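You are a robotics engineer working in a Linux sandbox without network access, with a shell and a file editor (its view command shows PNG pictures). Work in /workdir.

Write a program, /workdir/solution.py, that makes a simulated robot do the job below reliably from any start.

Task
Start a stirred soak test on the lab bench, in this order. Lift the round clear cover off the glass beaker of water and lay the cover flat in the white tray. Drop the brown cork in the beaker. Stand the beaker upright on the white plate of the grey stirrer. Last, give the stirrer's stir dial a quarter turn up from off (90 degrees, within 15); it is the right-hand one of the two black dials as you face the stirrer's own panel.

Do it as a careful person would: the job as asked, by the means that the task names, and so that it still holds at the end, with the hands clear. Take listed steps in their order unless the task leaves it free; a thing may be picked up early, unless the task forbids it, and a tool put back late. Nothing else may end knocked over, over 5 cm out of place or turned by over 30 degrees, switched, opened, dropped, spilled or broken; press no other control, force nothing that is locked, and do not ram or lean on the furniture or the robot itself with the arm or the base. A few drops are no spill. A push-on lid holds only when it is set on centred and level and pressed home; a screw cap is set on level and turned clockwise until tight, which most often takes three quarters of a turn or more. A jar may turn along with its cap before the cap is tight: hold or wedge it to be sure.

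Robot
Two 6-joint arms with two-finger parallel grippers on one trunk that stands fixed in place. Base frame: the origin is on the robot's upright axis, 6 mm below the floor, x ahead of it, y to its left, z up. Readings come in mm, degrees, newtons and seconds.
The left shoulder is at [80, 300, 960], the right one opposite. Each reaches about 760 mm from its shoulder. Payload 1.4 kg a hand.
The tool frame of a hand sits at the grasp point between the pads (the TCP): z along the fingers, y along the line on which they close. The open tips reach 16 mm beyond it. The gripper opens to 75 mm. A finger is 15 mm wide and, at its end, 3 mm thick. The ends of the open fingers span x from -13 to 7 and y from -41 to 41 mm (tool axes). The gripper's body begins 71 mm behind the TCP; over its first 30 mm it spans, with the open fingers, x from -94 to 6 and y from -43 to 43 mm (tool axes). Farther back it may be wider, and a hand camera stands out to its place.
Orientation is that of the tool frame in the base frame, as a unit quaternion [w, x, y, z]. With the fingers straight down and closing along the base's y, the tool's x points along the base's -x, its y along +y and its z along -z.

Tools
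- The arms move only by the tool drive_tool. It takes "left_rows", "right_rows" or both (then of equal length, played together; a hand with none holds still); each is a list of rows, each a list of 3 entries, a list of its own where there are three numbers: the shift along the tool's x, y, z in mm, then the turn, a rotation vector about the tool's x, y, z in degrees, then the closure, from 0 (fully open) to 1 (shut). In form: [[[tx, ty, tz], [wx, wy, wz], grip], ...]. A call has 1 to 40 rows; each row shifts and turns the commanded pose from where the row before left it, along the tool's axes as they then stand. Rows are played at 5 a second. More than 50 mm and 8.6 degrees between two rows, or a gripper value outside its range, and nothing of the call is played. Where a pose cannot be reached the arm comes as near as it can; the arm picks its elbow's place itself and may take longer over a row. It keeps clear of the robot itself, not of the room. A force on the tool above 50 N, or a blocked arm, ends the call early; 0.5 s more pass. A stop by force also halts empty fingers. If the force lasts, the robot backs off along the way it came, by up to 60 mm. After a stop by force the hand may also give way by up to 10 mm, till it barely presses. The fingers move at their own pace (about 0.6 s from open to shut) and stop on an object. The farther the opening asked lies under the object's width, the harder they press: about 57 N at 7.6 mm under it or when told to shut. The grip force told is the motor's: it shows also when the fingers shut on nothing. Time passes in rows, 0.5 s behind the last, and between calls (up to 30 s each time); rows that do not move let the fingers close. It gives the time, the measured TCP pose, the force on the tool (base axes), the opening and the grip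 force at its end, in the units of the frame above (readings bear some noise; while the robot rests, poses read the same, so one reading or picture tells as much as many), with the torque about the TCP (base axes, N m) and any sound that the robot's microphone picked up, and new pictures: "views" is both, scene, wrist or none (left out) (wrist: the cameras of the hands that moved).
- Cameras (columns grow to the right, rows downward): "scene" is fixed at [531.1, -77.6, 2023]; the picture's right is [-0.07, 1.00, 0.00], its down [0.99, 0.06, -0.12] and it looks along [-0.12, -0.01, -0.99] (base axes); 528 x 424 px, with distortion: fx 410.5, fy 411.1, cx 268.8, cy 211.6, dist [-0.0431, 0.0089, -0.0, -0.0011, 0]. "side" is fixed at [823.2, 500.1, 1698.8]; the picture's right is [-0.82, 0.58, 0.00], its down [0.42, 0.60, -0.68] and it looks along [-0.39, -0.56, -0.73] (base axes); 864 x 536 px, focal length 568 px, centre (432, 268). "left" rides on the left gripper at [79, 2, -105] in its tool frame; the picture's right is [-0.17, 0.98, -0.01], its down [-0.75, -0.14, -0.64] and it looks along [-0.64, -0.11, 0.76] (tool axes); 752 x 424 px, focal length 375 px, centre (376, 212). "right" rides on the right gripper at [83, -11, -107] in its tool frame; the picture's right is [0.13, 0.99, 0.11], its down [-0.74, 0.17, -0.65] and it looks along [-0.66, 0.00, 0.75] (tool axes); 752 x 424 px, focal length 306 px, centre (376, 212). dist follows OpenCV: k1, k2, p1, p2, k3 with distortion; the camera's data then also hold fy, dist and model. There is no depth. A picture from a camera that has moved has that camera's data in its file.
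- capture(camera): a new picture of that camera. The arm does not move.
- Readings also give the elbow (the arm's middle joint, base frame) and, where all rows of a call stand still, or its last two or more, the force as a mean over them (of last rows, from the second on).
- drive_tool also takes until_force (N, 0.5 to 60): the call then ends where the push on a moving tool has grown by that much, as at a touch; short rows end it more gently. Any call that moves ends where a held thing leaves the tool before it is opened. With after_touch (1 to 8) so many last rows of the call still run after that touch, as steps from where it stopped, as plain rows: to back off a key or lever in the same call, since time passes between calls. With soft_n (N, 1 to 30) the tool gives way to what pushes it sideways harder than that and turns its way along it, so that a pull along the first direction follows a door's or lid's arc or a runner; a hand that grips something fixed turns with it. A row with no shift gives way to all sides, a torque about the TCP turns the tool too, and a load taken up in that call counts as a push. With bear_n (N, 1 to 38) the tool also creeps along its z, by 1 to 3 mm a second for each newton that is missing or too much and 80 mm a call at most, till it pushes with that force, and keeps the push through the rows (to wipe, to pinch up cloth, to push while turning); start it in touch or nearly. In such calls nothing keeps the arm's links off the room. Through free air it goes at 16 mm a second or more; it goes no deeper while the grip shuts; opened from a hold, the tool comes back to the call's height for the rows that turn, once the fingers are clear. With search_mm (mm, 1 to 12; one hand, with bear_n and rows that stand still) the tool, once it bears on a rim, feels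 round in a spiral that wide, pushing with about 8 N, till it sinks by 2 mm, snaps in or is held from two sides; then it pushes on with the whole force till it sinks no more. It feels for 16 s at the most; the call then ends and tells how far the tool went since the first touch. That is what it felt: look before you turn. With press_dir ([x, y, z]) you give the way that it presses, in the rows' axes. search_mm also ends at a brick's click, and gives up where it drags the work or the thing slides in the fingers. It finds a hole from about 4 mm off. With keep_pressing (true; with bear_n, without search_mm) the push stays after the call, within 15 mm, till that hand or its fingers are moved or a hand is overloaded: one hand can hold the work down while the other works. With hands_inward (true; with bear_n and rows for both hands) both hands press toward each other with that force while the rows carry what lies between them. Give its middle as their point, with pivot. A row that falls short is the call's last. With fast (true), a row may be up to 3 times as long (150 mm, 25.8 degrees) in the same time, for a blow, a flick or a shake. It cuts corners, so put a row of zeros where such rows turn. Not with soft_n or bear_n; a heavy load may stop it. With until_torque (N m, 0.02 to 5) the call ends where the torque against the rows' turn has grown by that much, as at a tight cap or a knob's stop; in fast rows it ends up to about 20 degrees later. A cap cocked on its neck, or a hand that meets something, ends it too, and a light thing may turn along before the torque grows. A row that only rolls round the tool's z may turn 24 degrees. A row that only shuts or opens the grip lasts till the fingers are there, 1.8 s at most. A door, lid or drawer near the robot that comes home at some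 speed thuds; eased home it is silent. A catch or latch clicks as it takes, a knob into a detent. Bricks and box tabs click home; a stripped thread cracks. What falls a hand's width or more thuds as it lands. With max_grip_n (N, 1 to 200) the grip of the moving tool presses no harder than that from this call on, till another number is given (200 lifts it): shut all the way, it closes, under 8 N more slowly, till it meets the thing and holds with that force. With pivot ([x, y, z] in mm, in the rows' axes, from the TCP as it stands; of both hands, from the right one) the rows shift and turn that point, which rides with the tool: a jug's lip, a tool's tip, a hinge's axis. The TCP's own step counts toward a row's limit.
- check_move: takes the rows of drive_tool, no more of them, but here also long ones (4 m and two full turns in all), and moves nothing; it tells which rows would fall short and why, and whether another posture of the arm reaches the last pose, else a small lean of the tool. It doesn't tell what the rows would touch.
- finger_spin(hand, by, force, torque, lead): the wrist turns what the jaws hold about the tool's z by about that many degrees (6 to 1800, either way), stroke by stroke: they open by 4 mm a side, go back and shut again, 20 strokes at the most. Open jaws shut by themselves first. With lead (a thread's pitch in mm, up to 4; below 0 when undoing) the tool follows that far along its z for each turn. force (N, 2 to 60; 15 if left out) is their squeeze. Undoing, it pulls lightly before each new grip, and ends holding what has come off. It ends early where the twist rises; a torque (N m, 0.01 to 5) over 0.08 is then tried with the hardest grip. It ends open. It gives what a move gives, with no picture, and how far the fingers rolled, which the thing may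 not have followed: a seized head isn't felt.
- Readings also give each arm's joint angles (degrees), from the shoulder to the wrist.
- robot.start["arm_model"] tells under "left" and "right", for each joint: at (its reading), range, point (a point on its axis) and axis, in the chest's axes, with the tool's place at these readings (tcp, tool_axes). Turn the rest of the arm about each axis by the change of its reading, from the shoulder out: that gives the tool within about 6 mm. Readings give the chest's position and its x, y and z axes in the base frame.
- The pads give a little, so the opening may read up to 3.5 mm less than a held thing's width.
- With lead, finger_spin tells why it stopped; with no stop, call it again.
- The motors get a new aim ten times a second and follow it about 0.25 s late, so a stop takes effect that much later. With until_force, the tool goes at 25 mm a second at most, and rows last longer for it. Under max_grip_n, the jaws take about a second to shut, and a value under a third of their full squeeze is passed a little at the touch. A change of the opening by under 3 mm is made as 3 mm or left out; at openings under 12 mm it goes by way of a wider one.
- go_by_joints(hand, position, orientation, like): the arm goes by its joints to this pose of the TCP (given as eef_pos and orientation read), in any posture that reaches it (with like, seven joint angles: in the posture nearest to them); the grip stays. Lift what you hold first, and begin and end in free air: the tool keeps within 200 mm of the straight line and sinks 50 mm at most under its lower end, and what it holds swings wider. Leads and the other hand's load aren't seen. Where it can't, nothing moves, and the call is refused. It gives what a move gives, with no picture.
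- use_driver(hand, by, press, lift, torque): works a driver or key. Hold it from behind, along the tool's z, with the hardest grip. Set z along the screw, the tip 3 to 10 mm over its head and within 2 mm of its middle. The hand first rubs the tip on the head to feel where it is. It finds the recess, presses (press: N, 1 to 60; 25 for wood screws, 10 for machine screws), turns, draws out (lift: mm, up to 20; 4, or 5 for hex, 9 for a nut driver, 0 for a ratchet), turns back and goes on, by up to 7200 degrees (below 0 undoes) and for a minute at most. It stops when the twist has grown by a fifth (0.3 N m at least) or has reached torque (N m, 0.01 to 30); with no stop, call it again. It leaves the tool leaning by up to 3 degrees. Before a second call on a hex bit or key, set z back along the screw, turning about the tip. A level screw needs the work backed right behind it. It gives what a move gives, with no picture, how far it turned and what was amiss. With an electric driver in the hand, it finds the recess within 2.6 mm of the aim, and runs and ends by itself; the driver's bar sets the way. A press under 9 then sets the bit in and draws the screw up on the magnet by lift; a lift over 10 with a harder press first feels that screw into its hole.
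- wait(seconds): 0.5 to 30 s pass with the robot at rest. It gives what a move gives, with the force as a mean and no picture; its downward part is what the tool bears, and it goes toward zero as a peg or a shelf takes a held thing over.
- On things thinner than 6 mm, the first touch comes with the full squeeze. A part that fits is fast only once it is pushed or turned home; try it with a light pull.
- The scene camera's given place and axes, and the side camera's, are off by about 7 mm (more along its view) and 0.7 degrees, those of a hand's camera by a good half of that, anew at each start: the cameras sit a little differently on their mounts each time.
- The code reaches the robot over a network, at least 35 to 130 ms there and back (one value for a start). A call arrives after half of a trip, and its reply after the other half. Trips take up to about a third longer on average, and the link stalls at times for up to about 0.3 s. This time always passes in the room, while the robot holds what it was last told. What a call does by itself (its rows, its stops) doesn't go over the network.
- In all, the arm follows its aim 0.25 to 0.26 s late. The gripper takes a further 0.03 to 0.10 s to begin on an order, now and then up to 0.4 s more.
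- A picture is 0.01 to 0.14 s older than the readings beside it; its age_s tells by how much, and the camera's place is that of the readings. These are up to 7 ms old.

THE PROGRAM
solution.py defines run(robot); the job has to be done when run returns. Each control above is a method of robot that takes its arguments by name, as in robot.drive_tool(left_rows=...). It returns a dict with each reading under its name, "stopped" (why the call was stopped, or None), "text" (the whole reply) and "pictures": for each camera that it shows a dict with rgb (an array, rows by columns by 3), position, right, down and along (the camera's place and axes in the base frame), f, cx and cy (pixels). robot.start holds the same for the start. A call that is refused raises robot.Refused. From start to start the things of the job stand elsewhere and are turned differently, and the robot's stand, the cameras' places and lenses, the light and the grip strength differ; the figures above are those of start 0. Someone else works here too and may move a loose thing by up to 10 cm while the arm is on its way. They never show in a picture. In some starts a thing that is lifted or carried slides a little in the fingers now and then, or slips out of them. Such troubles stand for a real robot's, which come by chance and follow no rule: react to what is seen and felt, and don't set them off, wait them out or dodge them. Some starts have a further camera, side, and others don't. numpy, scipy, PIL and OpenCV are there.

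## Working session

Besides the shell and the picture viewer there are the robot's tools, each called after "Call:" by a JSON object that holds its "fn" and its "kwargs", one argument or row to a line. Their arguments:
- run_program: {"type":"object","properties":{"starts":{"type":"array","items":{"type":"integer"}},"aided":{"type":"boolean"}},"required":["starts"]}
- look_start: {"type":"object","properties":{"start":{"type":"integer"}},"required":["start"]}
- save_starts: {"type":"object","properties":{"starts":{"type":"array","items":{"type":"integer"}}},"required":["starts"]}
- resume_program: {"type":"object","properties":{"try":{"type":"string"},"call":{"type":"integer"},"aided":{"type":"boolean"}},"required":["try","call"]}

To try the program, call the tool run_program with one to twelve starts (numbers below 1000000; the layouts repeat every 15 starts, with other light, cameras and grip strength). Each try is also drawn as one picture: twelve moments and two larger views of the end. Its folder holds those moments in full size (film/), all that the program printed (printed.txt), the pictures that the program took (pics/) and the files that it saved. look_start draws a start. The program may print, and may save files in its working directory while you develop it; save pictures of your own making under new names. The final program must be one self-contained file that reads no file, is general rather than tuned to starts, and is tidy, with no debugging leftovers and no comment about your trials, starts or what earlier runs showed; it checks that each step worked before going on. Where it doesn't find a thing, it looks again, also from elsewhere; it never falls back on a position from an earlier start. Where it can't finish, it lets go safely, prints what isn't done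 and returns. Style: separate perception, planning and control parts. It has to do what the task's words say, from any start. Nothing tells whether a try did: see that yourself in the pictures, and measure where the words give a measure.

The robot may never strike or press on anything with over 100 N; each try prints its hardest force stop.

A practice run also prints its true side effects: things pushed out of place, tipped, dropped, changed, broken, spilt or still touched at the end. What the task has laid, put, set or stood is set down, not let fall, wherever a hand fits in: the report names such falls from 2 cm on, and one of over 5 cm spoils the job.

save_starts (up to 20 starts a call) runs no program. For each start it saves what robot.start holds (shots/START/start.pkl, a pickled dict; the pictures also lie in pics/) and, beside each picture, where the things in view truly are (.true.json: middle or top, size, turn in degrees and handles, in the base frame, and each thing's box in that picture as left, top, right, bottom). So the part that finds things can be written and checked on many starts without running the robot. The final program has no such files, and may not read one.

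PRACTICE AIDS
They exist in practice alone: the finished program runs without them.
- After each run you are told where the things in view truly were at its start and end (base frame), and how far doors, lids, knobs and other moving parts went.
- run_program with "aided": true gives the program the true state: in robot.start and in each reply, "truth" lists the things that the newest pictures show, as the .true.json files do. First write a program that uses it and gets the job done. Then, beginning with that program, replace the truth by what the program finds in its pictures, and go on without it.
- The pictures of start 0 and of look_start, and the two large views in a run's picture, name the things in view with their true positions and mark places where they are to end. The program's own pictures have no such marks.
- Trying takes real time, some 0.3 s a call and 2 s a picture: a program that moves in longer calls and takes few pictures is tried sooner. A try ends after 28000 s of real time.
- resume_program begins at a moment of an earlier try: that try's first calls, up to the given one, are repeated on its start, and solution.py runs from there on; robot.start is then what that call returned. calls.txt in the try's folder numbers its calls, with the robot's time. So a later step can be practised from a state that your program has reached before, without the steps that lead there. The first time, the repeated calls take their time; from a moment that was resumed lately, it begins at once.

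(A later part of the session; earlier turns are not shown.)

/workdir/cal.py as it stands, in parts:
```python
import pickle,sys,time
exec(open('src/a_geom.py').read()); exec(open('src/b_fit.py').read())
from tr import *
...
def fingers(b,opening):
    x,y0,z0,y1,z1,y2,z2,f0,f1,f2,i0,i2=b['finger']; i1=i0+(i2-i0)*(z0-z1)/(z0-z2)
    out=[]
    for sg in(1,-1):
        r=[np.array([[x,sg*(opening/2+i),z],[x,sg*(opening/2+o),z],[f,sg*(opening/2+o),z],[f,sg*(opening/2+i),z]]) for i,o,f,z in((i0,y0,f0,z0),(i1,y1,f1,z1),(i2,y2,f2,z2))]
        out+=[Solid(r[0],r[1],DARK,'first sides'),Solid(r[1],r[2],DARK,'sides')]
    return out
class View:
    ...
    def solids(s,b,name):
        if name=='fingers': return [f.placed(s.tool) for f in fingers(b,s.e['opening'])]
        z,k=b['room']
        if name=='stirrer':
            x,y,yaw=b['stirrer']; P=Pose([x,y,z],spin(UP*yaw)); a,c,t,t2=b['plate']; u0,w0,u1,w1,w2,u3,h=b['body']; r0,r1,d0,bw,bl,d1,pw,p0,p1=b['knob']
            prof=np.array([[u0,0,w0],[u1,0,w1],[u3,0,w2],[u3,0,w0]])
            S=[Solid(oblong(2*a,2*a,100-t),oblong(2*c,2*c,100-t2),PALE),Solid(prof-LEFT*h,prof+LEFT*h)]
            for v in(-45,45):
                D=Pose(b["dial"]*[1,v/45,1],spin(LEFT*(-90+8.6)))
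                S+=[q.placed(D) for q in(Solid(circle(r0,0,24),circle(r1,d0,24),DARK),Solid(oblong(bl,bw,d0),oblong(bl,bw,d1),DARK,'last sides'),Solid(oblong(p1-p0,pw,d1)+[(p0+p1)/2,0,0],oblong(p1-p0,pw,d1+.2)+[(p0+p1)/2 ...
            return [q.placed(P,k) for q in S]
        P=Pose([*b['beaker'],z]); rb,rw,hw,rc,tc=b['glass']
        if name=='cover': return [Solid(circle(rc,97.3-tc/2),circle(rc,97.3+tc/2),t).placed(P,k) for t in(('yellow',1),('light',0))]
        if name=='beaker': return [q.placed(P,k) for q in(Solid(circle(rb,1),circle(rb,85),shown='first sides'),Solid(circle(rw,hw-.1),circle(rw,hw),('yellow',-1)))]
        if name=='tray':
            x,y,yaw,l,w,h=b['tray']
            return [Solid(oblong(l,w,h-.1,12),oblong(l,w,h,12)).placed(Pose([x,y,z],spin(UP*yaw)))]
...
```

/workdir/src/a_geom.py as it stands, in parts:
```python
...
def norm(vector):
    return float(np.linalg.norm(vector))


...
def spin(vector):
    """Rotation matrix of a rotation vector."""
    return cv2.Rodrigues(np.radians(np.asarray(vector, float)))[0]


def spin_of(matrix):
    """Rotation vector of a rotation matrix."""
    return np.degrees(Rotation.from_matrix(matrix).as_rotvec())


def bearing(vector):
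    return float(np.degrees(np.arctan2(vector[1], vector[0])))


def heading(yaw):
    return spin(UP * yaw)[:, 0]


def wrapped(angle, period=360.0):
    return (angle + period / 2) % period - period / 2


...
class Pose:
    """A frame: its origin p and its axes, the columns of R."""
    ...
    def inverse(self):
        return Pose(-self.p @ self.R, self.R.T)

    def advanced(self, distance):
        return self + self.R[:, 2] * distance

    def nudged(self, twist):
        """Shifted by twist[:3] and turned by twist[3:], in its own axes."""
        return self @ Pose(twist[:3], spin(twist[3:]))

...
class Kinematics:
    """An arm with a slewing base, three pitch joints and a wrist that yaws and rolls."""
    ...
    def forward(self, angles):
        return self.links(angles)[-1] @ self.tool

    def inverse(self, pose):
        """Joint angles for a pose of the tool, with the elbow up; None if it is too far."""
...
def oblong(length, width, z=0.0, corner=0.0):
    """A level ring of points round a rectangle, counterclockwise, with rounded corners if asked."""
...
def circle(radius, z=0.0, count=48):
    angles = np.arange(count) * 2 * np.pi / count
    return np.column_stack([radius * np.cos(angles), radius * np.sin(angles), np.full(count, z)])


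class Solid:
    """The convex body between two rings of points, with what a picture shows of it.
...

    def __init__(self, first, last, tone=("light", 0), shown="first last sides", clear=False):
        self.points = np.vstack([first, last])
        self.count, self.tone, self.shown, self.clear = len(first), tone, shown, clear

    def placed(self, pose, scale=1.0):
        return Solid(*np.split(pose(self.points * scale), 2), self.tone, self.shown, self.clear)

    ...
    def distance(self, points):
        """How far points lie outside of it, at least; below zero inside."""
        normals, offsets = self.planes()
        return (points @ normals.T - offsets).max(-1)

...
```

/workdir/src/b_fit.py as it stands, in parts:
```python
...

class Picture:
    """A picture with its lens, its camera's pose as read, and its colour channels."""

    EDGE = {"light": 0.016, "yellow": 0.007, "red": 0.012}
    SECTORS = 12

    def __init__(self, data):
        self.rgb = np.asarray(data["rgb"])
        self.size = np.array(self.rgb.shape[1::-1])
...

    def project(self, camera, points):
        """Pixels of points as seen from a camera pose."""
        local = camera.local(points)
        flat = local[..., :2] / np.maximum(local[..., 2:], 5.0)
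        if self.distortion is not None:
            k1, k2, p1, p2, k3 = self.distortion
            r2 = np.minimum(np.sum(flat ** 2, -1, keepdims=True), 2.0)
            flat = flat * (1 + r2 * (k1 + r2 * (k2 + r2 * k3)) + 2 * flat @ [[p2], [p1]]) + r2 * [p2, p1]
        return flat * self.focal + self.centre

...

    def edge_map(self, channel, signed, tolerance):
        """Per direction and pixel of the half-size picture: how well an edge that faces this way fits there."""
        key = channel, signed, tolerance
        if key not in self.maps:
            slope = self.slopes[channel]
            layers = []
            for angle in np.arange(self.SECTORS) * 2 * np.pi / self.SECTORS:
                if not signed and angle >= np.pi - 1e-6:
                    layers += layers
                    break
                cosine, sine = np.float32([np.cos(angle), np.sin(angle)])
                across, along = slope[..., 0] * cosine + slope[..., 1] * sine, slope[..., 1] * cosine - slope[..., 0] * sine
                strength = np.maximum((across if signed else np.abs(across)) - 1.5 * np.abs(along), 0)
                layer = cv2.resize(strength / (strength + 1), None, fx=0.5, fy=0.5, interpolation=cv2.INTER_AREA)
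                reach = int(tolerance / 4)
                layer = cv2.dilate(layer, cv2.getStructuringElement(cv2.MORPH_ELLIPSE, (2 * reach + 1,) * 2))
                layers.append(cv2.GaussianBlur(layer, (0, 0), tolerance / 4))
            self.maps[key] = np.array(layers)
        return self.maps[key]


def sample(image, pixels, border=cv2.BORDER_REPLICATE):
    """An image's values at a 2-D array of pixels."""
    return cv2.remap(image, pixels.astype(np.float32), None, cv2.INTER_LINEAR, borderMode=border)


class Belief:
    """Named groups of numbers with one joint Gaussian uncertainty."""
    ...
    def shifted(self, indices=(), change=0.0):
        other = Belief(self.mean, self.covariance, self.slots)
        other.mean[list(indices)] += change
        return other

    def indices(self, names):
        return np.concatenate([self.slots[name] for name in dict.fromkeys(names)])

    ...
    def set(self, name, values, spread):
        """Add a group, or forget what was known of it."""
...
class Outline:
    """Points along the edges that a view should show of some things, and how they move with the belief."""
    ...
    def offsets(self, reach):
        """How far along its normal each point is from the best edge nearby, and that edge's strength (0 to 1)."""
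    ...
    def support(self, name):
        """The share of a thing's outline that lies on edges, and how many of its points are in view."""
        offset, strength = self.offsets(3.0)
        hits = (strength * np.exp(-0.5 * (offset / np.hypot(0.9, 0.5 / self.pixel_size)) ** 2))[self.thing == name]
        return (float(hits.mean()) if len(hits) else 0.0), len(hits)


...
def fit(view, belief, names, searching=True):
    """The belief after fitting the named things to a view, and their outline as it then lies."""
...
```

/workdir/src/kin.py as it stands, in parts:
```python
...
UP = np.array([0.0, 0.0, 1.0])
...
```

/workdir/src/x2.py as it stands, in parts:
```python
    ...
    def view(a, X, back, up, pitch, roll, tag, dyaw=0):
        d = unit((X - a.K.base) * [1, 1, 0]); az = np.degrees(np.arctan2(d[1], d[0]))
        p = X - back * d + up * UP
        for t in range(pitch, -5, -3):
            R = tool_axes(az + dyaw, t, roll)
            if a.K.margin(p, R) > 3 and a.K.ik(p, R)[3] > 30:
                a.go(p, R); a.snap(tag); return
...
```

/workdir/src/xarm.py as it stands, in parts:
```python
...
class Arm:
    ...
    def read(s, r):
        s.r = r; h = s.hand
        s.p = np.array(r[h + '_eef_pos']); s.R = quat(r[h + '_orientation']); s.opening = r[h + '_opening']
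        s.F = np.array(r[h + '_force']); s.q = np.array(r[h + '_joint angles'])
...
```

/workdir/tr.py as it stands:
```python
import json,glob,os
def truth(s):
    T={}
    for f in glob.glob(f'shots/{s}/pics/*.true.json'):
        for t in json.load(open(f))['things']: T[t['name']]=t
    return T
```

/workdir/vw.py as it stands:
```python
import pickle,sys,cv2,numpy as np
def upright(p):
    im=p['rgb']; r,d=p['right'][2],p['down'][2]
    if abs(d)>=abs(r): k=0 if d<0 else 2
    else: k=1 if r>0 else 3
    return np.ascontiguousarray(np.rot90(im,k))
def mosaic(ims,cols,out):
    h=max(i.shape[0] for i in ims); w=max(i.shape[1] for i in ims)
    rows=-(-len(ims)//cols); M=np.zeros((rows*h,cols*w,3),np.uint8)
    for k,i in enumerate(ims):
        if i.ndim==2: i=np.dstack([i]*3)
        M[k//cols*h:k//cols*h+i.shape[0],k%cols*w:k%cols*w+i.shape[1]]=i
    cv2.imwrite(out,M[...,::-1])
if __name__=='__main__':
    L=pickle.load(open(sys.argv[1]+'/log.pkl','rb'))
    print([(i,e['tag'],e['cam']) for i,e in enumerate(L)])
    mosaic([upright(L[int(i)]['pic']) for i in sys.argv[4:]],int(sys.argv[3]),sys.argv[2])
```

```bash
cd /workdir; grep '##' $(ls -d runs/*_start1 | tail -1)/out.txt | sed 's/  */ /g'
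```

```text
## arrive dq [-0.23 -0.6 -0.53 0.69 -0.18 0.17] q [ 22.3 14.8 109.8 -35.1 98.3 -89.9] ik-q [-0. 0. -0. 0. 0. 0.1] err [-0.2 -1.9 7. ] F [1.3 0.3 2. ]
## 0.3 dq [-0.05 -0.32 -0.21 0.24 0.04 0.33] q [ 22.2 14.8 109.8 -35.8 98.3 -90. ] ik-q [-0. 0. 0. -0. -0. 0.] err [-0.42 -0.86 3.5 ] F [ 0. -0.2 1.1]
## 0.6 dq [ 0.11 -0.04 0.14 0.44 0.33 0.27] q [ 22. 14.8 109.8 -35.8 98.2 -90.4] ik-q [ 0. -0. 0.1 -0.1 0.1 0.1] err [-0.55 -0.05 -2.71] F [-1.6 -0.8 -1.4]
## 0.9 dq [0.34 0.23 0.28 0.46 0.56 0.45] q [ 21.9 14.8 109.6 -36.1 98.2 -90.4] ik-q [ 0.1 -0. 0.1 -0.1 -0. -0.1] err [-0.49 1.69 -6.73] F [-1.8 0.3 -1.5]
## 1.2 dq [0.34 0.53 0.21 0.56 0.54 0.61] q [ 21.6 14.8 109.3 -36.4 97.8 -90.6] ik-q [ 0.1 -0. 0. 0. 0.1 0. ] err [ 0.57 2.16 -9.46] F [ 0. 0.5 -1.7]
## 1.5 dq [0.27 0.75 0.37 0.4 0.51 0.23] q [ 21.3 14.7 109.1 -36.7 97.5 -91.3] ik-q [-0. -0. 0.1 -0.2 0. 0. ] err [ 1.34 1.76 -11.9 ] F [ 1.6 1.7 -2. ]
## 1.8 dq [0.26 0.78 0.29 0.8 0.48 0.3 ] q [ 21. 14.5 108.8 -36.8 97.2 -91.5] ik-q [-0. -0.1 0. 0. 0. -0. ] err [ 1.8 1.89 -13.15] F [ 1.7 1.5 -1.8]
## 1.9 dq [0.27 0.81 0.4 0.61 0.6 0.32] q [ 20.9 14.4 108.8 -37.1 97.2 -91.6] ik-q [-0. -0.1 0. 0.1 0. 0. ] err [ 1.75 1.64 -13.6 ] F [-0.9 1.3 -1.9]
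## 2.0 dq [0.18 0.84 0.54 0.35 0.44 0.17] q [ 20.7 14.3 108.8 -37.3 97.1 -91.9] ik-q [ 0. -0. 0.1 -0.1 -0.1 0.1] err [ 1.9 1.3 -13.95] F [ 0.2 0.9 -2.1]
## 1.7 dq [-0.13 0.55 0.21 0. -0.16 0.03] q [ 20.7 14.3 108.8 -37.5 96.7 -91.7] ik-q [-0. -0. 0. 0.1 -0. 0. ] err [ 1.87 -0.15 -6.9 ] F [ 0.7 0.9 -0.4]
## 1.4 dq [-0.2 0.27 -0.06 -0.26 -0.34 -0.03] q [ 20.9 14.3 108.8 -37.4 96.7 -91.4] ik-q [ 0. 0. 0.1 -0. 0.1 -0. ] err [ 1.34 -0.57 -0.96] F [ 1. 0.1 -0.2]
## 1.1 dq [-0.39 -0.03 -0.26 -0.26 -0.57 -0.18] q [ 21. 14.3 108.9 -37.1 96.9 -91.3] ik-q [ 0. -0. 0.1 -0. -0. 0. ] err [ 1.11 -1.96 3.68] F [1.2 0.3 0.8]
## 0.8 dq [-0.39 -0.33 -0.3 -0.35 -0.45 -0.5 ] q [ 21.3 14.4 109.3 -37.1 97.2 -91.3] ik-q [ 0. -0.1 -0.1 0.2 0.1 -0. ] err [ 0.28 -2.63 7.41] F [ 0.1 -1.8 1. ]
## 0.5 dq [-0.4 -0.44 -0.32 -0.22 -0.55 -0.47] q [ 21.6 14.5 109.5 -36.3 97.5 -91. ] ik-q [ 0. -0. 0. -0.2 -0. 0. ] err [ 0.15 -2.46 8.03] F [-0.7 -1.5 3.1]
## 0.2 dq [-0.4 -0.48 -0.42 -0.24 -0.48 -0.54] q [ 21.9 14.8 109.7 -36.3 97.7 -90.8] ik-q [ 0. -0. -0. 0.1 0.1 0.1] err [ 0.31 -2.65 9.34] F [ 0.6 -1.1 1.3]
## -0.1 dq [-0.52 -0.36 -0.3 -0.3 -0.77 -0.5 ] q [ 22.1 15.2 110.1 -36. 97.9 -90.4] ik-q [ 0. -0. 0. 0. -0. -0.] err [ 0.88 -2.82 7.43] F [ 0.8 -1.3 -0.1]
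## -0.4 dq [-0.38 -0.38 -0.48 -0.31 -0.27 -0.62] q [ 22.5 15.5 110.3 -35.8 98.6 -90.2] ik-q [ 0. -0.1 -0.1 0.1 0.1 -0. ] err [ 0.84 -2.84 9.21] F [1.7 0.3 2.1]
## -3 dq [-0.46 -0.47 -0.25 -0.25 -0.62 -0.32] q [ 25.1 18. 113. -33. 100.9 -87.3] ik-q [-0. -0. 0.1 0. -0. -0. ] err [ 1.4 -2.36 7.43] F [-0.2 -1.2 -0.1]
## 0 dq [0.19 0.53 0.6 0.49 0.4 0.33] q [ 22.7 16. 110.9 -35.3 98.9 -89.6] ik-q [ 0. -0. 0. 0. 0. -0.1] err [ -0.19 0.67 -12.1 ] F [ 3.5 2.8 -1.2]
## hold dq [0.19 0.54 0.62 0.47 0.4 0.33] q [ 22.7 16.1 110.9 -35.3 98.9 -89.6] ik-q [ 0. -0.1 0. 0. 0. -0.1] err [ -0.19 0.67 -12.2 ] F [ 0.3 0.9 -1.9]
## arrive dq [ 0.18 -1.02 1.09 -0.97 0.27 -0.45] q [12.4 46.4 45. 9.7 88.5 -0.8] ik-q [ 0. -0. 0. 0. 0. -0.] err [-1.9 0.7 6.7] F [-14.4 -2.6 -5. ]
## 0.3 dq [ 0.19 -0.41 0.2 0.11 0.28 -0.05] q [12.1 46.8 43.7 10.5 88.2 -0.7] ik-q [ 0. -0.1 0.1 0. 0. -0. ] err [-1.63 1.16 2.75] F [-9.1 -1.3 -3. ]
## 0.6 dq [ 0.18 -0.2 -0.22 0.4 0.35 0.21] q [11.8 46.7 42.9 10.6 88. -0.8] ik-q [ 0. -0.1 0.2 -0.1 0. 0. ] err [-1.27 1.09 2.48] F [-15.9 -1.9 -5.3]
## 0.9 dq [ 0.1 0.08 -0.24 0.52 0.15 0.07] q [11.4 46.6 42.6 10.4 87.5 -1.2] ik-q [ 0. -0. 0.2 -0.1 0. -0. ] err [-0.61 0.73 -1. ] F [2.1 1.3 0.8]
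## 1.2 dq [ 0.25 0.33 -0.41 0.77 0.31 0.3 ] q [11.3 46.6 42.1 10.3 87.4 -1.2] ik-q [-0. -0.1 0.2 -0. -0. -0.1] err [-0.44 2.29 -3.58] F [-5.4 -0.6 -2.5]
## 1.5 dq [ 0.36 0.74 -0.28 0.69 0.44 0.21] q [11.1 46.6 42.2 9.8 87.3 -1.6] ik-q [-0. 0. -0.1 0.1 -0.1 -0.1] err [ 0.72 3.37 -9.08] F [3. 0. 0.]
## 1.8 dq [ 0.18 1. -0.63 0.42 0.11 0.18] q [10.6 46.5 41.7 9.1 86.6 -2. ] ik-q [ 0. 0.1 -0.2 0.2 -0. 0. ] err [ 2.19 2.46 -8.08] F [15. 3.6 5.4]
## 1.9 dq [ 0.18 0.96 -0.07 0.2 0.03 0.18] q [10.5 46.5 41.8 9.1 86.5 -2. ] ik-q [ 0. -0.1 0.2 -0.1 -0.1 -0.1] err [ 2.3 2.66 -11.48] F [7.1 1.3 1.8]
## 2.0 dq [ 0.23 0.76 0.56 -0.17 0.25 0.27] q [10.4 46.2 42.5 8.5 86.4 -2.1] ik-q [ 0.1 -0.1 -0. 0. 0.1 0. ] err [ 2.13 2.66 -12.79] F [-8.3 -0.4 -4.9]
## 1.7 dq [-0.02 0.33 0.54 -0.06 -0.09 0.09] q [10.5 46.1 42.6 9.1 86.4 -2. ] ik-q [ 0. -0.1 0.2 -0.2 0.1 0. ] err [ 0.99 0.26 -8.08] F [-10.5 -2. -4.5]
## 1.4 dq [-0.09 0.07 0.21 -0.37 0.09 -0.24] q [10.7 46.2 42.6 9. 87. -2. ] ik-q [ 0. -0.1 0.1 -0.1 -0. -0. ] err [ 0.95 -1.33 -1.08] F [ 0.7 0.2 -0.2]
## 1.1 dq [-0.3 -0.16 0.08 -0.2 -0.23 -0.25] q [10.8 46.2 42.8 9.4 87. -1.7] ik-q [ 0. -0.1 0.1 -0. -0.1 -0. ] err [ 0.42 -3.1 2.01] F [ 5.2 -0.5 2. ]
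## 0.8 dq [-0.32 -0.34 -0.08 -0.17 -0.36 -0.06] q [11.1 46.2 43.1 9.6 87.1 -1.3] ik-q [ 0. 0. -0. 0.1 0. 0.1] err [-0.11 -2.95 5.3 ] F [ 2.7 -0.2 1.8]
## 0.5 dq [-0.4 -0.53 0.74 -0.63 -0.59 -0.42] q [11.3 46.3 44.3 9.4 87.1 -1.3] ik-q [ 0. 0.1 -0.1 0.2 0.1 0. ] err [-0.13 -3.49 2.57] F [4.3 0.6 1.8]
## 0.2 dq [-0.33 -0.64 0.11 0.05 -0.24 -0.23] q [11.7 46.6 43.9 10.6 87.8 -0.8] ik-q [ 0. -0.1 -0.1 -0.1 0. -0. ] err [-1.06 -3.71 6.34] F [5.1 0.6 2.2]
## -0.1 dq [-0.42 -0.82 0.76 -0.71 -0.37 -0.12] q [11.9 46.7 44.7 10.1 87.9 -0.4] ik-q [ 0. -0. 0.1 -0. 0.1 0. ] err [-0.49 -4.21 6.09] F [-0.2 -0.2 -0.1]
## -0.4 dq [-0.38 -1.06 0.61 -0.64 -0.49 -0.48] q [12.3 46.8 44.7 10.6 88.3 -0.4] ik-q [-0. -0.1 0.2 -0.1 -0.1 -0. ] err [-1.11 -3.78 9.82] F [-0.7 -1.4 0.5]
## -3 dq [-0.22 -0.61 -0.47 -0.13 0.01 -0.44] q [15. 49.8 46.4 13.6 91.1 2.2] ik-q [ 0. -0. 0.1 -0. 0.2 -0. ] err [ 0.99 -2.81 11.22] F [-9.3 -1.5 -1.6]
## 0 dq [ 0.12 1.16 -0.56 0.95 -0.05 0.24] q [12.4 48.6 43.3 11.7 88.3 -0.1] ik-q [-0. -0.1 0.1 -0.1 -0.1 -0. ] err [ 1.11 2.06 -12.6 ] F [11.9 2.9 2. ]
## hold dq [ 0.17 1.21 -0.62 0.96 0.09 0.18] q [12.4 48.6 43.3 11.6 88.3 -0.1] ik-q [ 0. -0. 0. 0.1 0.1 -0.1] err [ 1.21 2.26 -12.8 ] F [5.4 0.6 0.7]
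```

```bash
cd /workdir
python3 - <<'E'
s=open('src/b_fit.py').read()
a=s.index('class Picture:'); b=s.index('def sample(')
old=s[a:b]
em=old[old.index('    def edge_map'):]
pr=old[old.index('    def project'):old.index('    def edge_map')]
new='''class Edges:
    """An image's light, yellow and red channels and their slopes, in units of a clear edge."""

    CLEAR_EDGE = {"light": 0.016, "yellow": 0.007, "red": 0.02}
    SECTORS = 12

    def __init__(self, rgb):
        self.rgb = np.asarray(rgb)
        self.size = np.array(self.rgb.shape[1::-1])
        red, green, blue = cv2.split(cv2.GaussianBlur(self.rgb.astype(np.float32), (0, 0), 0.7))
        light = (red + green + blue) / 3 + 40
        self.channels = {"light": 2 * np.sqrt(light / np.median(light)),
                         "yellow": cv2.GaussianBlur(((red + green) / 2 - blue) / light, (0, 0), 0.8),
                         "red": cv2.GaussianBlur((red - (green + blue) / 2) / light, (0, 0), 0.6)}
        self.slopes = {name: np.dstack([cv2.Scharr(plane, -1, 1, 0), cv2.Scharr(plane, -1, 0, 1)])
                       / (32 * self.CLEAR_EDGE[name]) for name, plane in self.channels.items()}
        self.maps = {}

'''+em+'''class Picture(Edges):
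    """A camera's image with its lens and its pose as read."""

    def __init__(self, data):
        super().__init__(data["rgb"])
        axes = Rotation.from_matrix(np.column_stack([data["right"], data["down"], data["along"]])).as_matrix()
        self.pose = Pose(data["position"], axes)
        self.focal = np.array([data["f"], data.get("fy", data["f"])])
        self.centre = np.array([data["cx"], data["cy"]]) - 0.5
        self.distortion = data.get("dist")

'''+pr+'\n'
open('src/b_fit.py','w').write(s[:a]+new+s[b:])
E
cat > src/c_world.py <<'E'
# ======================================================================================================
# Perception: the things' shapes, and what is known of where they are
# ======================================================================================================

DARK, PALE, PLAIN = ("light", -1), ("light", 1), ("light", 0)
YELLOW, BLUE, BROWN = ("yellow", 1), ("yellow", -1), ("red", 1)

# Nominal sizes. Each thing's true scale is measured in the pictures.
PLATE_HEIGHT, PLATE_WIDTH = 100.0, 175.0
BEAKER_RADIUS, BEAKER_HEIGHT, WATER_RADIUS, WATER_LEVEL = 35.0, 95.0, 32.8, 19.5
COVER_RADIUS, COVER_THICKNESS = 45.0, 4.6
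CORK_RADIUS, CORK_LENGTH = 11.8, 44.0
TRAY_FLOOR, TRAY_WALL, TRAY_HEIGHT = 4.0, 6.0, 29.5
KNOB_DEPTH, BAR_DEPTH, BAR_WIDTH = 12.6, 24.6, 7.6
BEVEL = 0.5  # rounded edges show this far inside a thing's size

# The stirrer's frame lies on the bench under the plate's middle, x away from the panel.
# A dial's frame has z out of the panel and x toward the off mark. The stir dial comes first.
HOUSING_SIDE = np.array([[-150.7, 99, 9.3], [-138.9, 99, 86.0], [118.3, 99, 84.5], [118.3, 99, 9.3]])
HOUSING = Solid(HOUSING_SIDE, HOUSING_SIDE * [1, -1, 1])
PLATE = Solid(oblong(PLATE_WIDTH - 1, PLATE_WIDTH - 1, 93.3), oblong(PLATE_WIDTH + 1, PLATE_WIDTH + 1, 98.7), PALE)
DIAL_SEATS = [Pose([-147.9, side, 48.0], spin(LEFT * -81.4)) for side in (-45.2, 45.2)]
DIAL = [Solid(circle(16.7, 0, 24), circle(15.8, KNOB_DEPTH, 24), DARK),
        Solid(oblong(30.7, BAR_WIDTH, KNOB_DEPTH), oblong(30.7, BAR_WIDTH, BAR_DEPTH), DARK, "last sides")]
POINTER = Solid(oblong(10.4, 2.8, BAR_DEPTH) + 10.1 * AHEAD, oblong(10.4, 2.8, BAR_DEPTH + 0.2) + 10.1 * AHEAD, PALE)
COVER = [Solid(circle(COVER_RADIUS - BEVEL, 0.2), circle(COVER_RADIUS - BEVEL, COVER_THICKNESS - 0.2), tone)
         for tone in (YELLOW, PLAIN)]
GLASS = Solid(circle(BEAKER_RADIUS - BEVEL, 1), circle(BEAKER_RADIUS - BEVEL, BEAKER_HEIGHT - BEVEL))
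CORK = Solid(circle(CORK_RADIUS, BEVEL - CORK_LENGTH / 2, 24), circle(CORK_RADIUS, CORK_LENGTH / 2 - BEVEL, 24),
             BROWN).placed(Pose(R=spin(LEFT * 90)))

# Sections of a finger in the tool frame: z, the x of its two flanks, and the y of its pad and its back when shut.
FINGER_SECTIONS = [(14.0, 7.0, -5.8, 0.1, 2.8), (-12.5, 7.0, -28.2, 0.8, 7.4), (-44.0, 7.0, -50.3, 1.6, 20.4),
                   (-52.0, 7.0, -70.0, 3.0, 24.0), (-68.0, 7.0, -85.0, 3.0, 24.0)]
GRIPPER_BODY = Solid(oblong(100, 86, -58) - 44 * AHEAD, oblong(100, 86, -101) - 44 * AHEAD, shown="")
FULL_OPENING, TIP_REACH = 75.0, 16.0


def sheet(ring, tone):
    """A flat patch whose whole border shows."""
    return Solid(ring - 0.1 * UP, ring, tone, "first last", clear=True)


def gripper_solids(opening):
    solids = [GRIPPER_BODY]
    for side in (1, -1):
        rings = [np.array([[x, side * (opening / 2 + y), z] for x, y in ((near, pad), (near, back), (far, back), (far, pad))])
                 for z, near, far, pad, back in FINGER_SECTIONS]
        solids += [Solid(a, b, DARK, shown) for a, b, shown in zip(rings, rings[1:], ("first sides", "sides", "", ""))]
    return solids


class World:
    """The things' places and sizes and the errors of the cameras and arms, as one belief.

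    A loose thing has a pose on its holder: the bench, the plate, the tray, the beaker's rim or a hand.
    Methods that take a belief answer for that one instead of the present one.
    """

    LOOSE = ("beaker", "cover", "cork")

    def __init__(self, kinematics):
        self.kinematics = kinematics
        self.angles, self.opening, self.holder = {}, {}, {}
        self.belief = Belief()
        self.belief.set("sizes", [1.0, 1.0, 1.0, WATER_LEVEL], [0.012, 0.012, 0.025, 1.5])
        for camera in ("scene", "side"):
            self.belief.set(camera, np.zeros(6), [4, 4, 10, 0.5, 0.5, 0.5])
        for hand in HANDS:
            self.belief.set(f"{hand} mount", np.zeros(6), [2, 2, 5, 0.3, 0.3, 0.3])
            self.belief.set(f"{hand} joints", np.zeros(6), [0.55, 0.25, 0.35, 2.2, 1.3, 2.2])
            self.belief.set(f"{hand} base", np.zeros(3), [9, 5, 3])
            self.note_move(hand)

    def note_move(self, hand):
        """Each posture has a small error of its own."""
        self.belief.set(f"{hand} play", np.zeros(6), [0.7] * 3 + [0.15] * 3)

    def things(self):
        return [name for name in ("stirrer", "edge", "tray", *self.LOOSE) if name in self.holder]

    def groups(self, name):
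        """The groups of the belief that a thing's or a hand's place depends on."""
        if name in HANDS:
            return [f"{name} joints", f"{name} base", f"{name} play"]
        if name in self.LOOSE:
            holder = self.holder[name]
            return [name, "sizes", "room"] + (self.groups(holder) if holder in HANDS + self.LOOSE else [])
        return ["room", "stirrer", "dials"] if name in ("stirrer", "pointer") else ["room", name]

    def scale(self, name="stirrer", belief=None):
        belief = belief or self.belief
        return belief["room"][1] * (belief["sizes"][self.LOOSE.index(name)] if name in self.LOOSE else 1.0)

    def seat(self, holder, belief=None):
        """The frame that the things on a holder are placed in."""
        belief = belief or self.belief
        if holder in HANDS:
            return self.tool(holder, belief=belief)
        if holder == "beaker":
            return self.pose(holder, belief).advanced(BEAKER_HEIGHT * self.scale(holder, belief))
        bench, scale = belief["room"]
        return Pose(UP * (bench + scale * {"bench": 0.0, "tray": TRAY_FLOOR, "plate": PLATE_HEIGHT}[holder]))

    def level(self, holder="bench"):
        return self.seat(holder).p[2]

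    def pose(self, name, belief=None):
        belief = belief or self.belief
        seat, values = self.seat(self.holder[name], belief), belief[name]
        return seat.nudged(values if name in self.LOOSE else [values[0], values[1], 0, 0, 0, values[2]])

    def dial(self):
        """The stir dial's frame, turned as the dial is."""
        seat = DIAL_SEATS[0]
        return self.pose("stirrer") @ Pose(seat.p * self.scale(), seat.R @ spin(-UP * self.belief["dials"][0]))

    def tool(self, hand, angles=None, belief=None):
        """Where the tool truly is when the motors read these angles."""
        belief = belief or self.belief
        angles = self.angles[hand] if angles is None else angles
        pose = self.kinematics[hand].forward(angles + belief[f"{hand} joints"]) + belief[f"{hand} base"]
        return pose.nudged(belief[f"{hand} play"])

    def motor_angles(self, hand, pose):
        """The readings at which the tool is truly at a pose; None if it is too far."""
        play = Pose().nudged(self.belief[f"{hand} play"])
        angles = self.kinematics[hand].inverse(pose @ play.inverse() + -self.belief[f"{hand} base"])
        return None if angles is None else angles - self.belief[f"{hand} joints"]

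    def put(self, name, holder, pose, spread):
        """Note that a loose thing is now at this pose, on this holder."""
        local = self.seat(holder).inverse() @ pose
        self.holder[name] = holder
        self.belief.set(name, [*local.p, *spin_of(local.R)], spread)

    def freedom(self, name, distance):
        """The spreads with which a thing may have shifted on its holder by about this distance."""
        if self.holder[name] in HANDS:
            return [distance] * 6
        turning = 2.0 * distance * (name == "cork")
        return {"stirrer": [distance, distance, distance / 3],
                "tray": [distance, distance, distance / 2, 0, 0, 0]}.get(name, [distance, distance, 0, 0, 0, turning])

    def solids(self, name, belief=None):
        belief = belief or self.belief
        pose, scale = self.pose("stirrer" if name == "pointer" else name, belief), self.scale(name, belief)
        if name in ("stirrer", "pointer"):
            dials = [seat @ Pose(R=spin(-UP * angle)) for seat, angle in zip(DIAL_SEATS, belief["dials"])]
            parts = [POINTER.placed(dials[0])]
            if name == "stirrer":
                parts += [POINTER.placed(dials[1]), PLATE, HOUSING] + [part.placed(dial) for dial in dials for part in DIAL]
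        elif name == "beaker":
            parts = [GLASS, sheet(circle(WATER_RADIUS, belief["sizes"][3]), BLUE)]
        elif name == "tray":
            (length, width, height), scale = belief[name][3:], 1.0
            parts = [sheet(oblong(length - 2 * BEVEL, width - 2 * BEVEL, height, 14), PALE),
                     sheet(oblong(length - 2 * TRAY_WALL, width - 2 * TRAY_WALL, height, 9), DARK),
                     Solid(oblong(length, width, 0, 14), oblong(length, width, height - 3, 14), shown="",
                           clear=self.holder.get("cover") in ("tray", *HANDS))]
        elif name == "edge":
            parts = [Solid(*[[[0, y, 0], [3000, y, 0], [3000, y, -1]] for y in (start, start + 50)], shown="sides", clear=True)
                     for start in range(-400, 400, 50)]
        else:
            parts = COVER if name == "cover" else [CORK]
        return [part.placed(pose, scale) for part in parts]


class View:
    """One picture, with the robot as it stood when the picture was taken."""

    def __init__(self, world, source, data):
        self.world, self.source, self.picture = world, source, Picture(data)
        self.angles = dict(world.angles)
        self.free = np.ones(self.picture.rgb.shape[:2], np.uint8)
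        if source in HANDS:
            self.mount = world.kinematics[source].forward(self.angles[source]).inverse() @ self.picture.pose
            self.gripper = gripper_solids(world.opening[source])
            for solid in self.solids(world.belief, source):
                cv2.fillConvexPoly(self.free, self.silhouette(world.belief, solid.points), 0)
            self.free = cv2.erode(self.free, np.ones((11, 11), np.uint8))
        camera = self.camera(world.belief)
        for hand in set(HANDS) - {source}:
            centres, radii = arm_balls(world, hand, self.angles[hand], world.opening[hand])
            for pixel, radius, depth in zip(self.picture.project(camera, centres), radii, camera.local(centres)[:, 2]):
                if depth > 100:
                    cv2.circle(self.free, pixel.astype(int).tolist(), int((radius + 12) * self.picture.focal[0] / depth), 0, -1)

    @property
    def screens(self):
        """The things that can hide one another."""
        return [name for name in self.world.things() if name != "edge"] + [self.source] * (self.source in HANDS)

    def camera(self, belief):
        if self.source in HANDS:
            tool = self.world.tool(self.source, self.angles[self.source], belief)
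            return (tool @ self.mount).nudged(belief[f"{self.source} mount"])
        return self.picture.pose.nudged(belief[self.source])

    def groups(self, names):
        own = [f"{self.source} mount", *self.world.groups(self.source)] if self.source in HANDS else [self.source]
        return own + [group for name in names for group in self.world.groups(name)]

    def solids(self, belief, name):
        if name == self.source:
            tool = self.world.tool(name, self.angles[name], belief)
            return [solid.placed(tool) for solid in self.gripper]
        return self.world.solids(name, belief)

    def shows(self, name, pixels):
        """Which pixels lie in the picture and clear of the robot."""
        column, row = np.clip(pixels, 0, self.picture.size - 1).astype(int).T
        return np.all((pixels > 3) & (pixels < self.picture.size - 4), 1) & ((self.free[row, column] > 0) | (name == self.source))

    def silhouette(self, belief, points):
        return cv2.convexHull(np.rint(self.picture.project(self.camera(belief), points)).astype(np.int32))


def hand_balls(opening):
    """Balls that wrap the fingers and the gripper's body, in the tool frame."""
    sections = np.array(FINGER_SECTIONS)
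    sections[0, 0] = TIP_REACH - 1
    shares = np.linspace(0, len(sections) - 1, 9)
    sections = np.column_stack([np.interp(shares, np.arange(len(sections)), column) for column in sections.T])
    points = [[x, side * (opening / 2 + back), z] for z, near, far, _, back in sections
              for x in np.linspace(near, far, 4) for side in (1, -1)]
    points += [[x, y, z] for x in np.linspace(-94, 6, 5) for y in (-43, 0, 43) for z in (-71, -101)]
    return np.array(points), np.ones(len(points))


def arm_balls(world, hand, angles, opening):
    """Centres and radii of balls that wrap an arm, with its hand and that hand's camera."""
    kinematics, tool = world.kinematics[hand], world.tool(hand, angles)
    links = kinematics.links(angles + world.belief[f"{hand} joints"])
    _, shoulder, elbow, wrist, motor, _ = (link(point) + world.belief[f"{hand} base"]
                                           for link, point in zip(links, kinematics.points))
    centres, radii = hand_balls(opening)
    lens, hub = tool(world.lens[hand]), tool(kinematics.wrist)
    neck = hub + 42 * tool.R[:, 2]
    rods = [(shoulder, elbow, 45, 6), (elbow, wrist, 42, 7), (wrist, hub, 42, 3), (hub, motor, 42, 2), (hub, neck, 34, 3),
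            (neck, lens, 8, 8), (lens, lens - 10 * tool.R[:, 2] + 6 * tool.R[:, 0], 16, 2)]
    return (np.vstack([tool(centres)] + [np.linspace(start, end, count) for start, end, _, count in rods]),
            np.concatenate([radii] + [np.full(count, radius) for _, _, radius, count in rods]))


E
cat > src/d_find.py <<'E'
# ======================================================================================================
# Perception: finding things anew, and keeping track of them
# ======================================================================================================

class Plan(Edges):
    """A view redrawn from straight above, true to scale at one height."""

    CORNER, EXTENT, CELL = np.array([0.0, -1000.0]), (420, 800), 2.5

    def __init__(self, view, height):
        self.height = height
        rows, columns = np.indices(self.EXTENT[::-1])
        places = np.dstack([self.place(np.dstack([columns, rows])), np.full(rows.shape, height)])
        camera = view.camera(view.world.belief)
        pixels = view.picture.project(camera, places)
        super().__init__(sample(view.picture.rgb, pixels))
        self.free = sample(view.free, pixels, cv2.BORDER_CONSTANT) * (camera.local(places)[..., 2] > 50)

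    def place(self, cells):
        return self.CORNER + self.CELL * np.asarray(cells)

    def ring_scores(self, ring, tone):
        """How well a convex ring fits round each place of the half-size plan, for each quarter of the ring."""
        layers = self.edge_map(tone[0], tone[1] != 0, 3)
        corners = np.vstack([ring, ring[:1]])[:, :2] / (2 * self.CELL)
        lengths = np.r_[0, np.cumsum(np.linalg.norm(np.diff(corners, axis=0), axis=1))]
        marks = (np.arange(32) + 0.5) * lengths[-1] / 32
        spots = np.column_stack([np.interp(marks, lengths, column) for column in corners.T])
        normals = np.diff(corners, axis=0)[np.searchsorted(lengths, marks) - 1] @ [[0, 1], [-1, 0]] * (tone[1] or 1)
        scores = np.zeros((4, *layers.shape[1:]), np.float32)
        for index, (spot, normal) in enumerate(zip(np.rint(spots).astype(int), normals)):
            layer = layers[round(bearing(normal) * len(layers) / 360) % len(layers)]
            scores[index // 8] += np.roll(layer, -spot[::-1], (0, 1))
        return scores / 8

    def sweep(self, patterns, count):
        """The best places for patterns, each a label and some (ring, tone) pairs, as (place, label)."""
        best = np.zeros((self.EXTENT[1] // 2, self.EXTENT[0] // 2), np.float32)
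        choice = np.zeros(best.shape, int)
        for index, (_, rings) in enumerate(patterns):
            quarters = sum(self.ring_scores(ring, tone) for ring, tone in rings) / len(rings)
            score = (quarters.mean(0) + 0.5 * quarters.min(0)) * self.free[::2, ::2]
            choice[score > best] = index
            best = np.maximum(best, score)
        found = []
        for _ in range(count):
            column, row = cv2.minMaxLoc(best)[3]
            found.append((self.place([2 * column + 0.5, 2 * row + 0.5]), patterns[choice[row, column]][0]))
            cv2.circle(best, (column, row), 4, 0, -1)
        return found


def turned(ring, yaw):
    return ring @ spin(UP * yaw).T


def guess_stirrer(world, view):
    """Beliefs that put the stirrer under each pale square in a view, facing each way."""
    world.belief.set("room", [880.0, 1.0], [70.0, 0.09])
    plan = Plan(view, world.level("plate"))
    patterns = [((yaw, scale), [(turned(oblong(PLATE_WIDTH, PLATE_WIDTH), yaw) * scale, PALE)])
                for yaw in range(-90, 0, 5) for scale in np.geomspace(0.78, 1.3, 11)]
    for place, (yaw, scale) in plan.sweep(patterns, 3):
        for quarter in (0, 90):
            belief = world.belief.shifted()
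            belief.set("room", [plan.height - PLATE_HEIGHT * scale, scale], [0.0, 0.03])
            belief.set("stirrer", [*place, yaw + quarter], [4.0, 4.0, 2.5])
            belief.set("dials", [0.0, 0.0], 0.0)
            yield belief


def guess_tray(world, view):
    plan = Plan(view, world.level() + TRAY_HEIGHT)
    patterns = [((yaw, length, width), [(turned(oblong(length + grow, width + grow, 0, 12), yaw), tone)
                                        for grow, tone in ((0, PALE), (-2.5 * TRAY_WALL, DARK))])
                for yaw in range(0, 180, 6) for length in range(150, 215, 10) for width in range(120, min(length, 170), 10)]
    for place, shape in plan.sweep(patterns, 4):
        belief = world.belief.shifted()
        belief.set("tray", [*place, *shape, TRAY_HEIGHT], [4, 4, 3, 6, 6, 2])
        yield belief


def guess_round(world, view, name, height, radius, tones):
    """Beliefs that put a thing where a level circle shows at this height over its holder."""
    plan = Plan(view, world.level(world.holder[name]) + height)
    for tone in tones:
        for place, _ in plan.sweep([(None, [(circle(radius * scale), tone)]) for scale in (0.95, 1.0, 1.05)], 4):
            belief = world.belief.shifted()
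            belief.set(name, [*place, 0, 0, 0, 0], world.freedom(name, 5.0))
            yield belief


def guess_beaker(world, view):
    scale = world.scale("beaker")
    if world.holder.get("cover") == "beaker":
        return guess_round(world, view, "beaker", BEAKER_HEIGHT * scale, COVER_RADIUS * scale, (YELLOW, PLAIN))
    return [*guess_round(world, view, "beaker", WATER_LEVEL * scale, WATER_RADIUS * scale, (BLUE, PLAIN)),
            *guess_round(world, view, "beaker", BEAKER_HEIGHT * scale, BEAKER_RADIUS * scale, (PLAIN,))]


def guess_cover(world, view):
    return guess_round(world, view, "cover", COVER_THICKNESS, COVER_RADIUS * world.scale("cover"), (YELLOW, PLAIN))


def guess_cork(world, view):
    radius, length = CORK_RADIUS * world.scale("cork"), CORK_LENGTH * world.scale("cork")
    plan = Plan(view, world.level(world.holder["cork"]) + radius)
    patterns = [(yaw, [(turned(oblong(length + 2, 2 * radius + 2), yaw), BROWN)]) for yaw in range(0, 180, 15)]
    for place, yaw in plan.sweep(patterns, 4):
        belief = world.belief.shifted()
        belief.set("cork", [*place, radius, 0, 0, yaw], [5, 5, 0.4, 0, 0, 12])
        yield belief


def guess_edge(world, view):
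    """The bench's front edge is the first long straight line before the stirrer."""
    plan, stirrer = Plan(view, world.level()), world.pose("stirrer")
    layers = plan.edge_map("light", False, 2)
    gaps, spans = np.arange(160.0, 450.0, 2.5), np.arange(-450.0, 450.0, 10.0)
    yaws = bearing(stirrer.R[:, 0]) + np.arange(-35, 35, 0.5)
    scores = np.zeros((len(yaws), len(gaps)))
    for row, yaw in enumerate(yaws):
        places = stirrer.p - gaps[:, None, None] * heading(yaw) + spans[:, None] * heading(yaw + 90)
        cells = (places[..., :2] - plan.CORNER) / plan.CELL
        seen = sample(plan.free, cells, cv2.BORDER_CONSTANT)
        layer = layers[round(yaw * len(layers) / 360) % len(layers)]
        scores[row] = np.sum(sample(layer, cells / 2 - 0.25) * seen, 1) / (seen.sum(1) + 15)
    row = np.argmax(scores.max(1))
    gap = gaps[np.argmax(scores[row] > 0.65 * scores.max())] + 2
    belief = world.belief.shifted()
    belief.set("edge", [*(stirrer.p - gap * heading(yaws[row]))[:2], yaws[row]], [2.0, 2.0, 0.5])
    yield belief


GUESSES = {"stirrer": guess_stirrer, "edge": guess_edge, "tray": guess_tray,
           "beaker": guess_beaker, "cover": guess_cover, "cork": guess_cork}


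E
cat > dev.py <<'E'
import pickle,sys,time,glob,os
os.environ['OMP_NUM_THREADS']='1'; os.environ['OPENBLAS_NUM_THREADS']='1'
for f in sorted(glob.glob('/workdir/src/[a-h]_*.py')): exec(compile(open(f).read(),f,'exec'))
from tr import *
from vw import mosaic
cv2.setNumThreads(0)
np.set_printoptions(precision=2,suppress=True,linewidth=200)
def draw(v,o,k=1):
    im=cv2.resize(v.picture.rgb,None,fx=k,fy=k,interpolation=cv2.INTER_CUBIC); off,st=o.offsets(3.0)
    for (x,y),d,w in zip(o.spots,off,st): cv2.circle(im,(int(round((x+.5)*k-.5)),int(round((y+.5)*k-.5))),1 if k>1 or v.source in HANDS else 0,(0,255,0) if abs(d)<1.2 and w>.3 else (255,0,0),-1)
    return np.ascontiguousarray(im[::-1,::-1]) if v.source in HANDS else im
def quat(q): return Rotation.from_quat([q[1], q[2], q[3], q[0]]).as_matrix()
def start_world(s):
    d=pickle.load(open(f'/workdir/shots/{s}/start.pkl','rb'))
    w=World({h:Kinematics(d['arm_model'][h],np.array(d['chest position'])) for h in HANDS}); w.lens={}
    for h in HANDS:
        t=Pose(d[h+'_eef_pos'],quat(d[h+'_orientation'])); w.angles[h]=w.kinematics[h].inverse(t); w.opening[h]=75; w.lens[h]=t.local(d['pictures'][h]['position'])
    return d,w
E
cat > t3.py <<'E'
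from dev import *
import multiprocessing as mp
def one(s):
    d,w=start_world(s); v=View(w,'scene',d['pictures']['scene']); T=truth(s%15); out=[s]; t0=time.time()
    tru={'stirrer':T['plate']['top'],'tray':T['weighing tray']['centre'],'beaker':T['sample pot lid']['centre'],'cork':T['agglomerate cork']['centre']}
    for n in ['stirrer','edge','tray','beaker','cork']:
        w.holder[n]='bench'
        if n=='beaker': w.holder['cover']='beaker'; w.belief.set('cover',np.zeros(6),[1,1,0,0,0,0])
        names=[n]+['cover']*(n=='beaker'); R=[]
        for b in GUESSES[n](w,v):
            b,o=fit(v,b,names); sup=[o.support(k) for k in names]
            ok=True
            if n!='edge':
                p=w.pose(n,b).p+UP*{'stirrer':100,'tray':15,'beaker':97,'cork':0}[n]*w.scale(belief=b)
                ok=norm(v.picture.project(v.camera(b),p)-v.picture.project(v.picture.pose,np.array(tru[n])))<13 and (n!='stirrer' or abs(wrapped(b[n][2]-T['plate']['yaw']-90))<5)
            R.append((sum(a*c for a,c in sup)/(sum(c for a,c in sup)+5),ok,b))
        R.sort(key=lambda r:-r[0]); w.belief=R[0][2]
        out.append(f"{n} {'ok ' if R[0][1] else 'BAD'} {max([r[0] for r in R if r[1]]+[0]):.2f}/{max([r[0] for r in R if not r[1]]+[0]):.2f}")
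    print(*out,round(time.time()-t0,1),flush=True)
    return draw(v,Outline(v,w.belief,w.things(),spacing=2))
with mp.Pool(2) as P: ims=P.map(one,range(20))
mosaic([ims[i] for i in(0,3,8,9,10,17)],3,'v/a.png')
E
time python3 t3.py
```

```text
3 stirrer ok  0.83/0.45 edge ok  0.91/0.00 tray ok  0.59/0.00 beaker ok  0.71/0.28 cork ok  0.47/0.31 4.7
0 stirrer ok  0.82/0.45 edge ok  0.82/0.00 tray ok  0.72/0.55 beaker ok  0.53/0.26 cork ok  0.65/0.32 4.9
4 stirrer ok  0.83/0.47 edge ok  0.91/0.00 tray ok  0.63/0.41 beaker ok  0.81/0.44 cork ok  0.61/0.21 5.1
1 stirrer ok  0.77/0.45 edge ok  0.78/0.00 tray BAD 0.00/0.37 beaker ok  0.60/0.26 cork ok  0.57/0.21 5.0
2 stirrer ok  0.81/0.50 edge ok  0.91/0.00 tray ok  0.80/0.37 beaker ok  0.71/0.26 cork ok  0.49/0.26 4.7
5 stirrer ok  0.75/0.42 edge ok  0.87/0.00 tray ok  0.77/0.45 beaker ok  0.75/0.29 cork ok  0.54/0.25 4.9
6 stirrer ok  0.86/0.50 edge ok  0.80/0.00 tray ok  0.68/0.36 beaker ok  0.86/0.52 cork ok  0.45/0.31 4.7
9 stirrer ok  0.82/0.60 edge ok  0.82/0.00 tray ok  0.63/0.28 beaker ok  0.80/0.36 cork ok  0.49/0.31 4.9
7 stirrer ok  0.85/0.50 edge ok  0.92/0.00 tray ok  0.69/0.00 beaker ok  0.74/0.45 cork ok  0.61/0.20 4.7
10 stirrer ok  0.76/0.46 edge ok  0.93/0.00 tray ok  0.83/0.45 beaker ok  0.74/0.51 cork ok  0.66/0.45 5.0
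8 stirrer ok  0.85/0.45 edge ok  0.88/0.00 tray ok  0.62/0.48 beaker ok  0.54/0.43 cork ok  0.53/0.39 4.8
11 stirrer ok  0.80/0.42 edge ok  0.87/0.00 tray ok  0.72/0.41 beaker ok  0.77/0.46 cork ok  0.58/0.35 5.0
12 stirrer ok  0.82/0.44 edge ok  0.92/0.00 tray ok  0.76/0.39 beaker ok  0.77/0.32 cork ok  0.55/0.42 4.8
15 stirrer ok  0.79/0.47 edge ok  0.83/0.00 tray ok  0.73/0.51 beaker ok  0.61/0.29 cork ok  0.57/0.30 4.9
13 stirrer ok  0.84/0.49 edge ok  0.93/0.00 tray ok  0.76/0.00 beaker ok  0.63/0.28 cork ok  0.66/0.21 4.9
16 stirrer ok  0.80/0.45 edge ok  0.81/0.00 tray BAD 0.00/0.61 beaker ok  0.67/0.32 cork ok  0.58/0.38 4.9
14 stirrer ok  0.83/0.49 edge ok  0.91/0.00 tray ok  0.74/0.00 beaker ok  0.73/0.37 cork ok  0.48/0.30 4.7
17 stirrer ok  0.88/0.53 edge ok  0.89/0.00 tray BAD 0.41/0.69 beaker ok  0.65/0.49 cork ok  0.44/0.29 4.6
18 stirrer ok  0.83/0.44 edge ok  0.90/0.00 tray ok  0.62/0.00 beaker ok  0.70/0.32 cork ok  0.48/0.36 4.6
19 stirrer ok  0.87/0.42 edge ok  0.90/0.00 tray ok  0.81/0.60 beaker ok  0.40/0.24 cork ok  0.65/0.25 4.8
real	0m53.916s
user	1m37.363s
sys	0m0.706s
```

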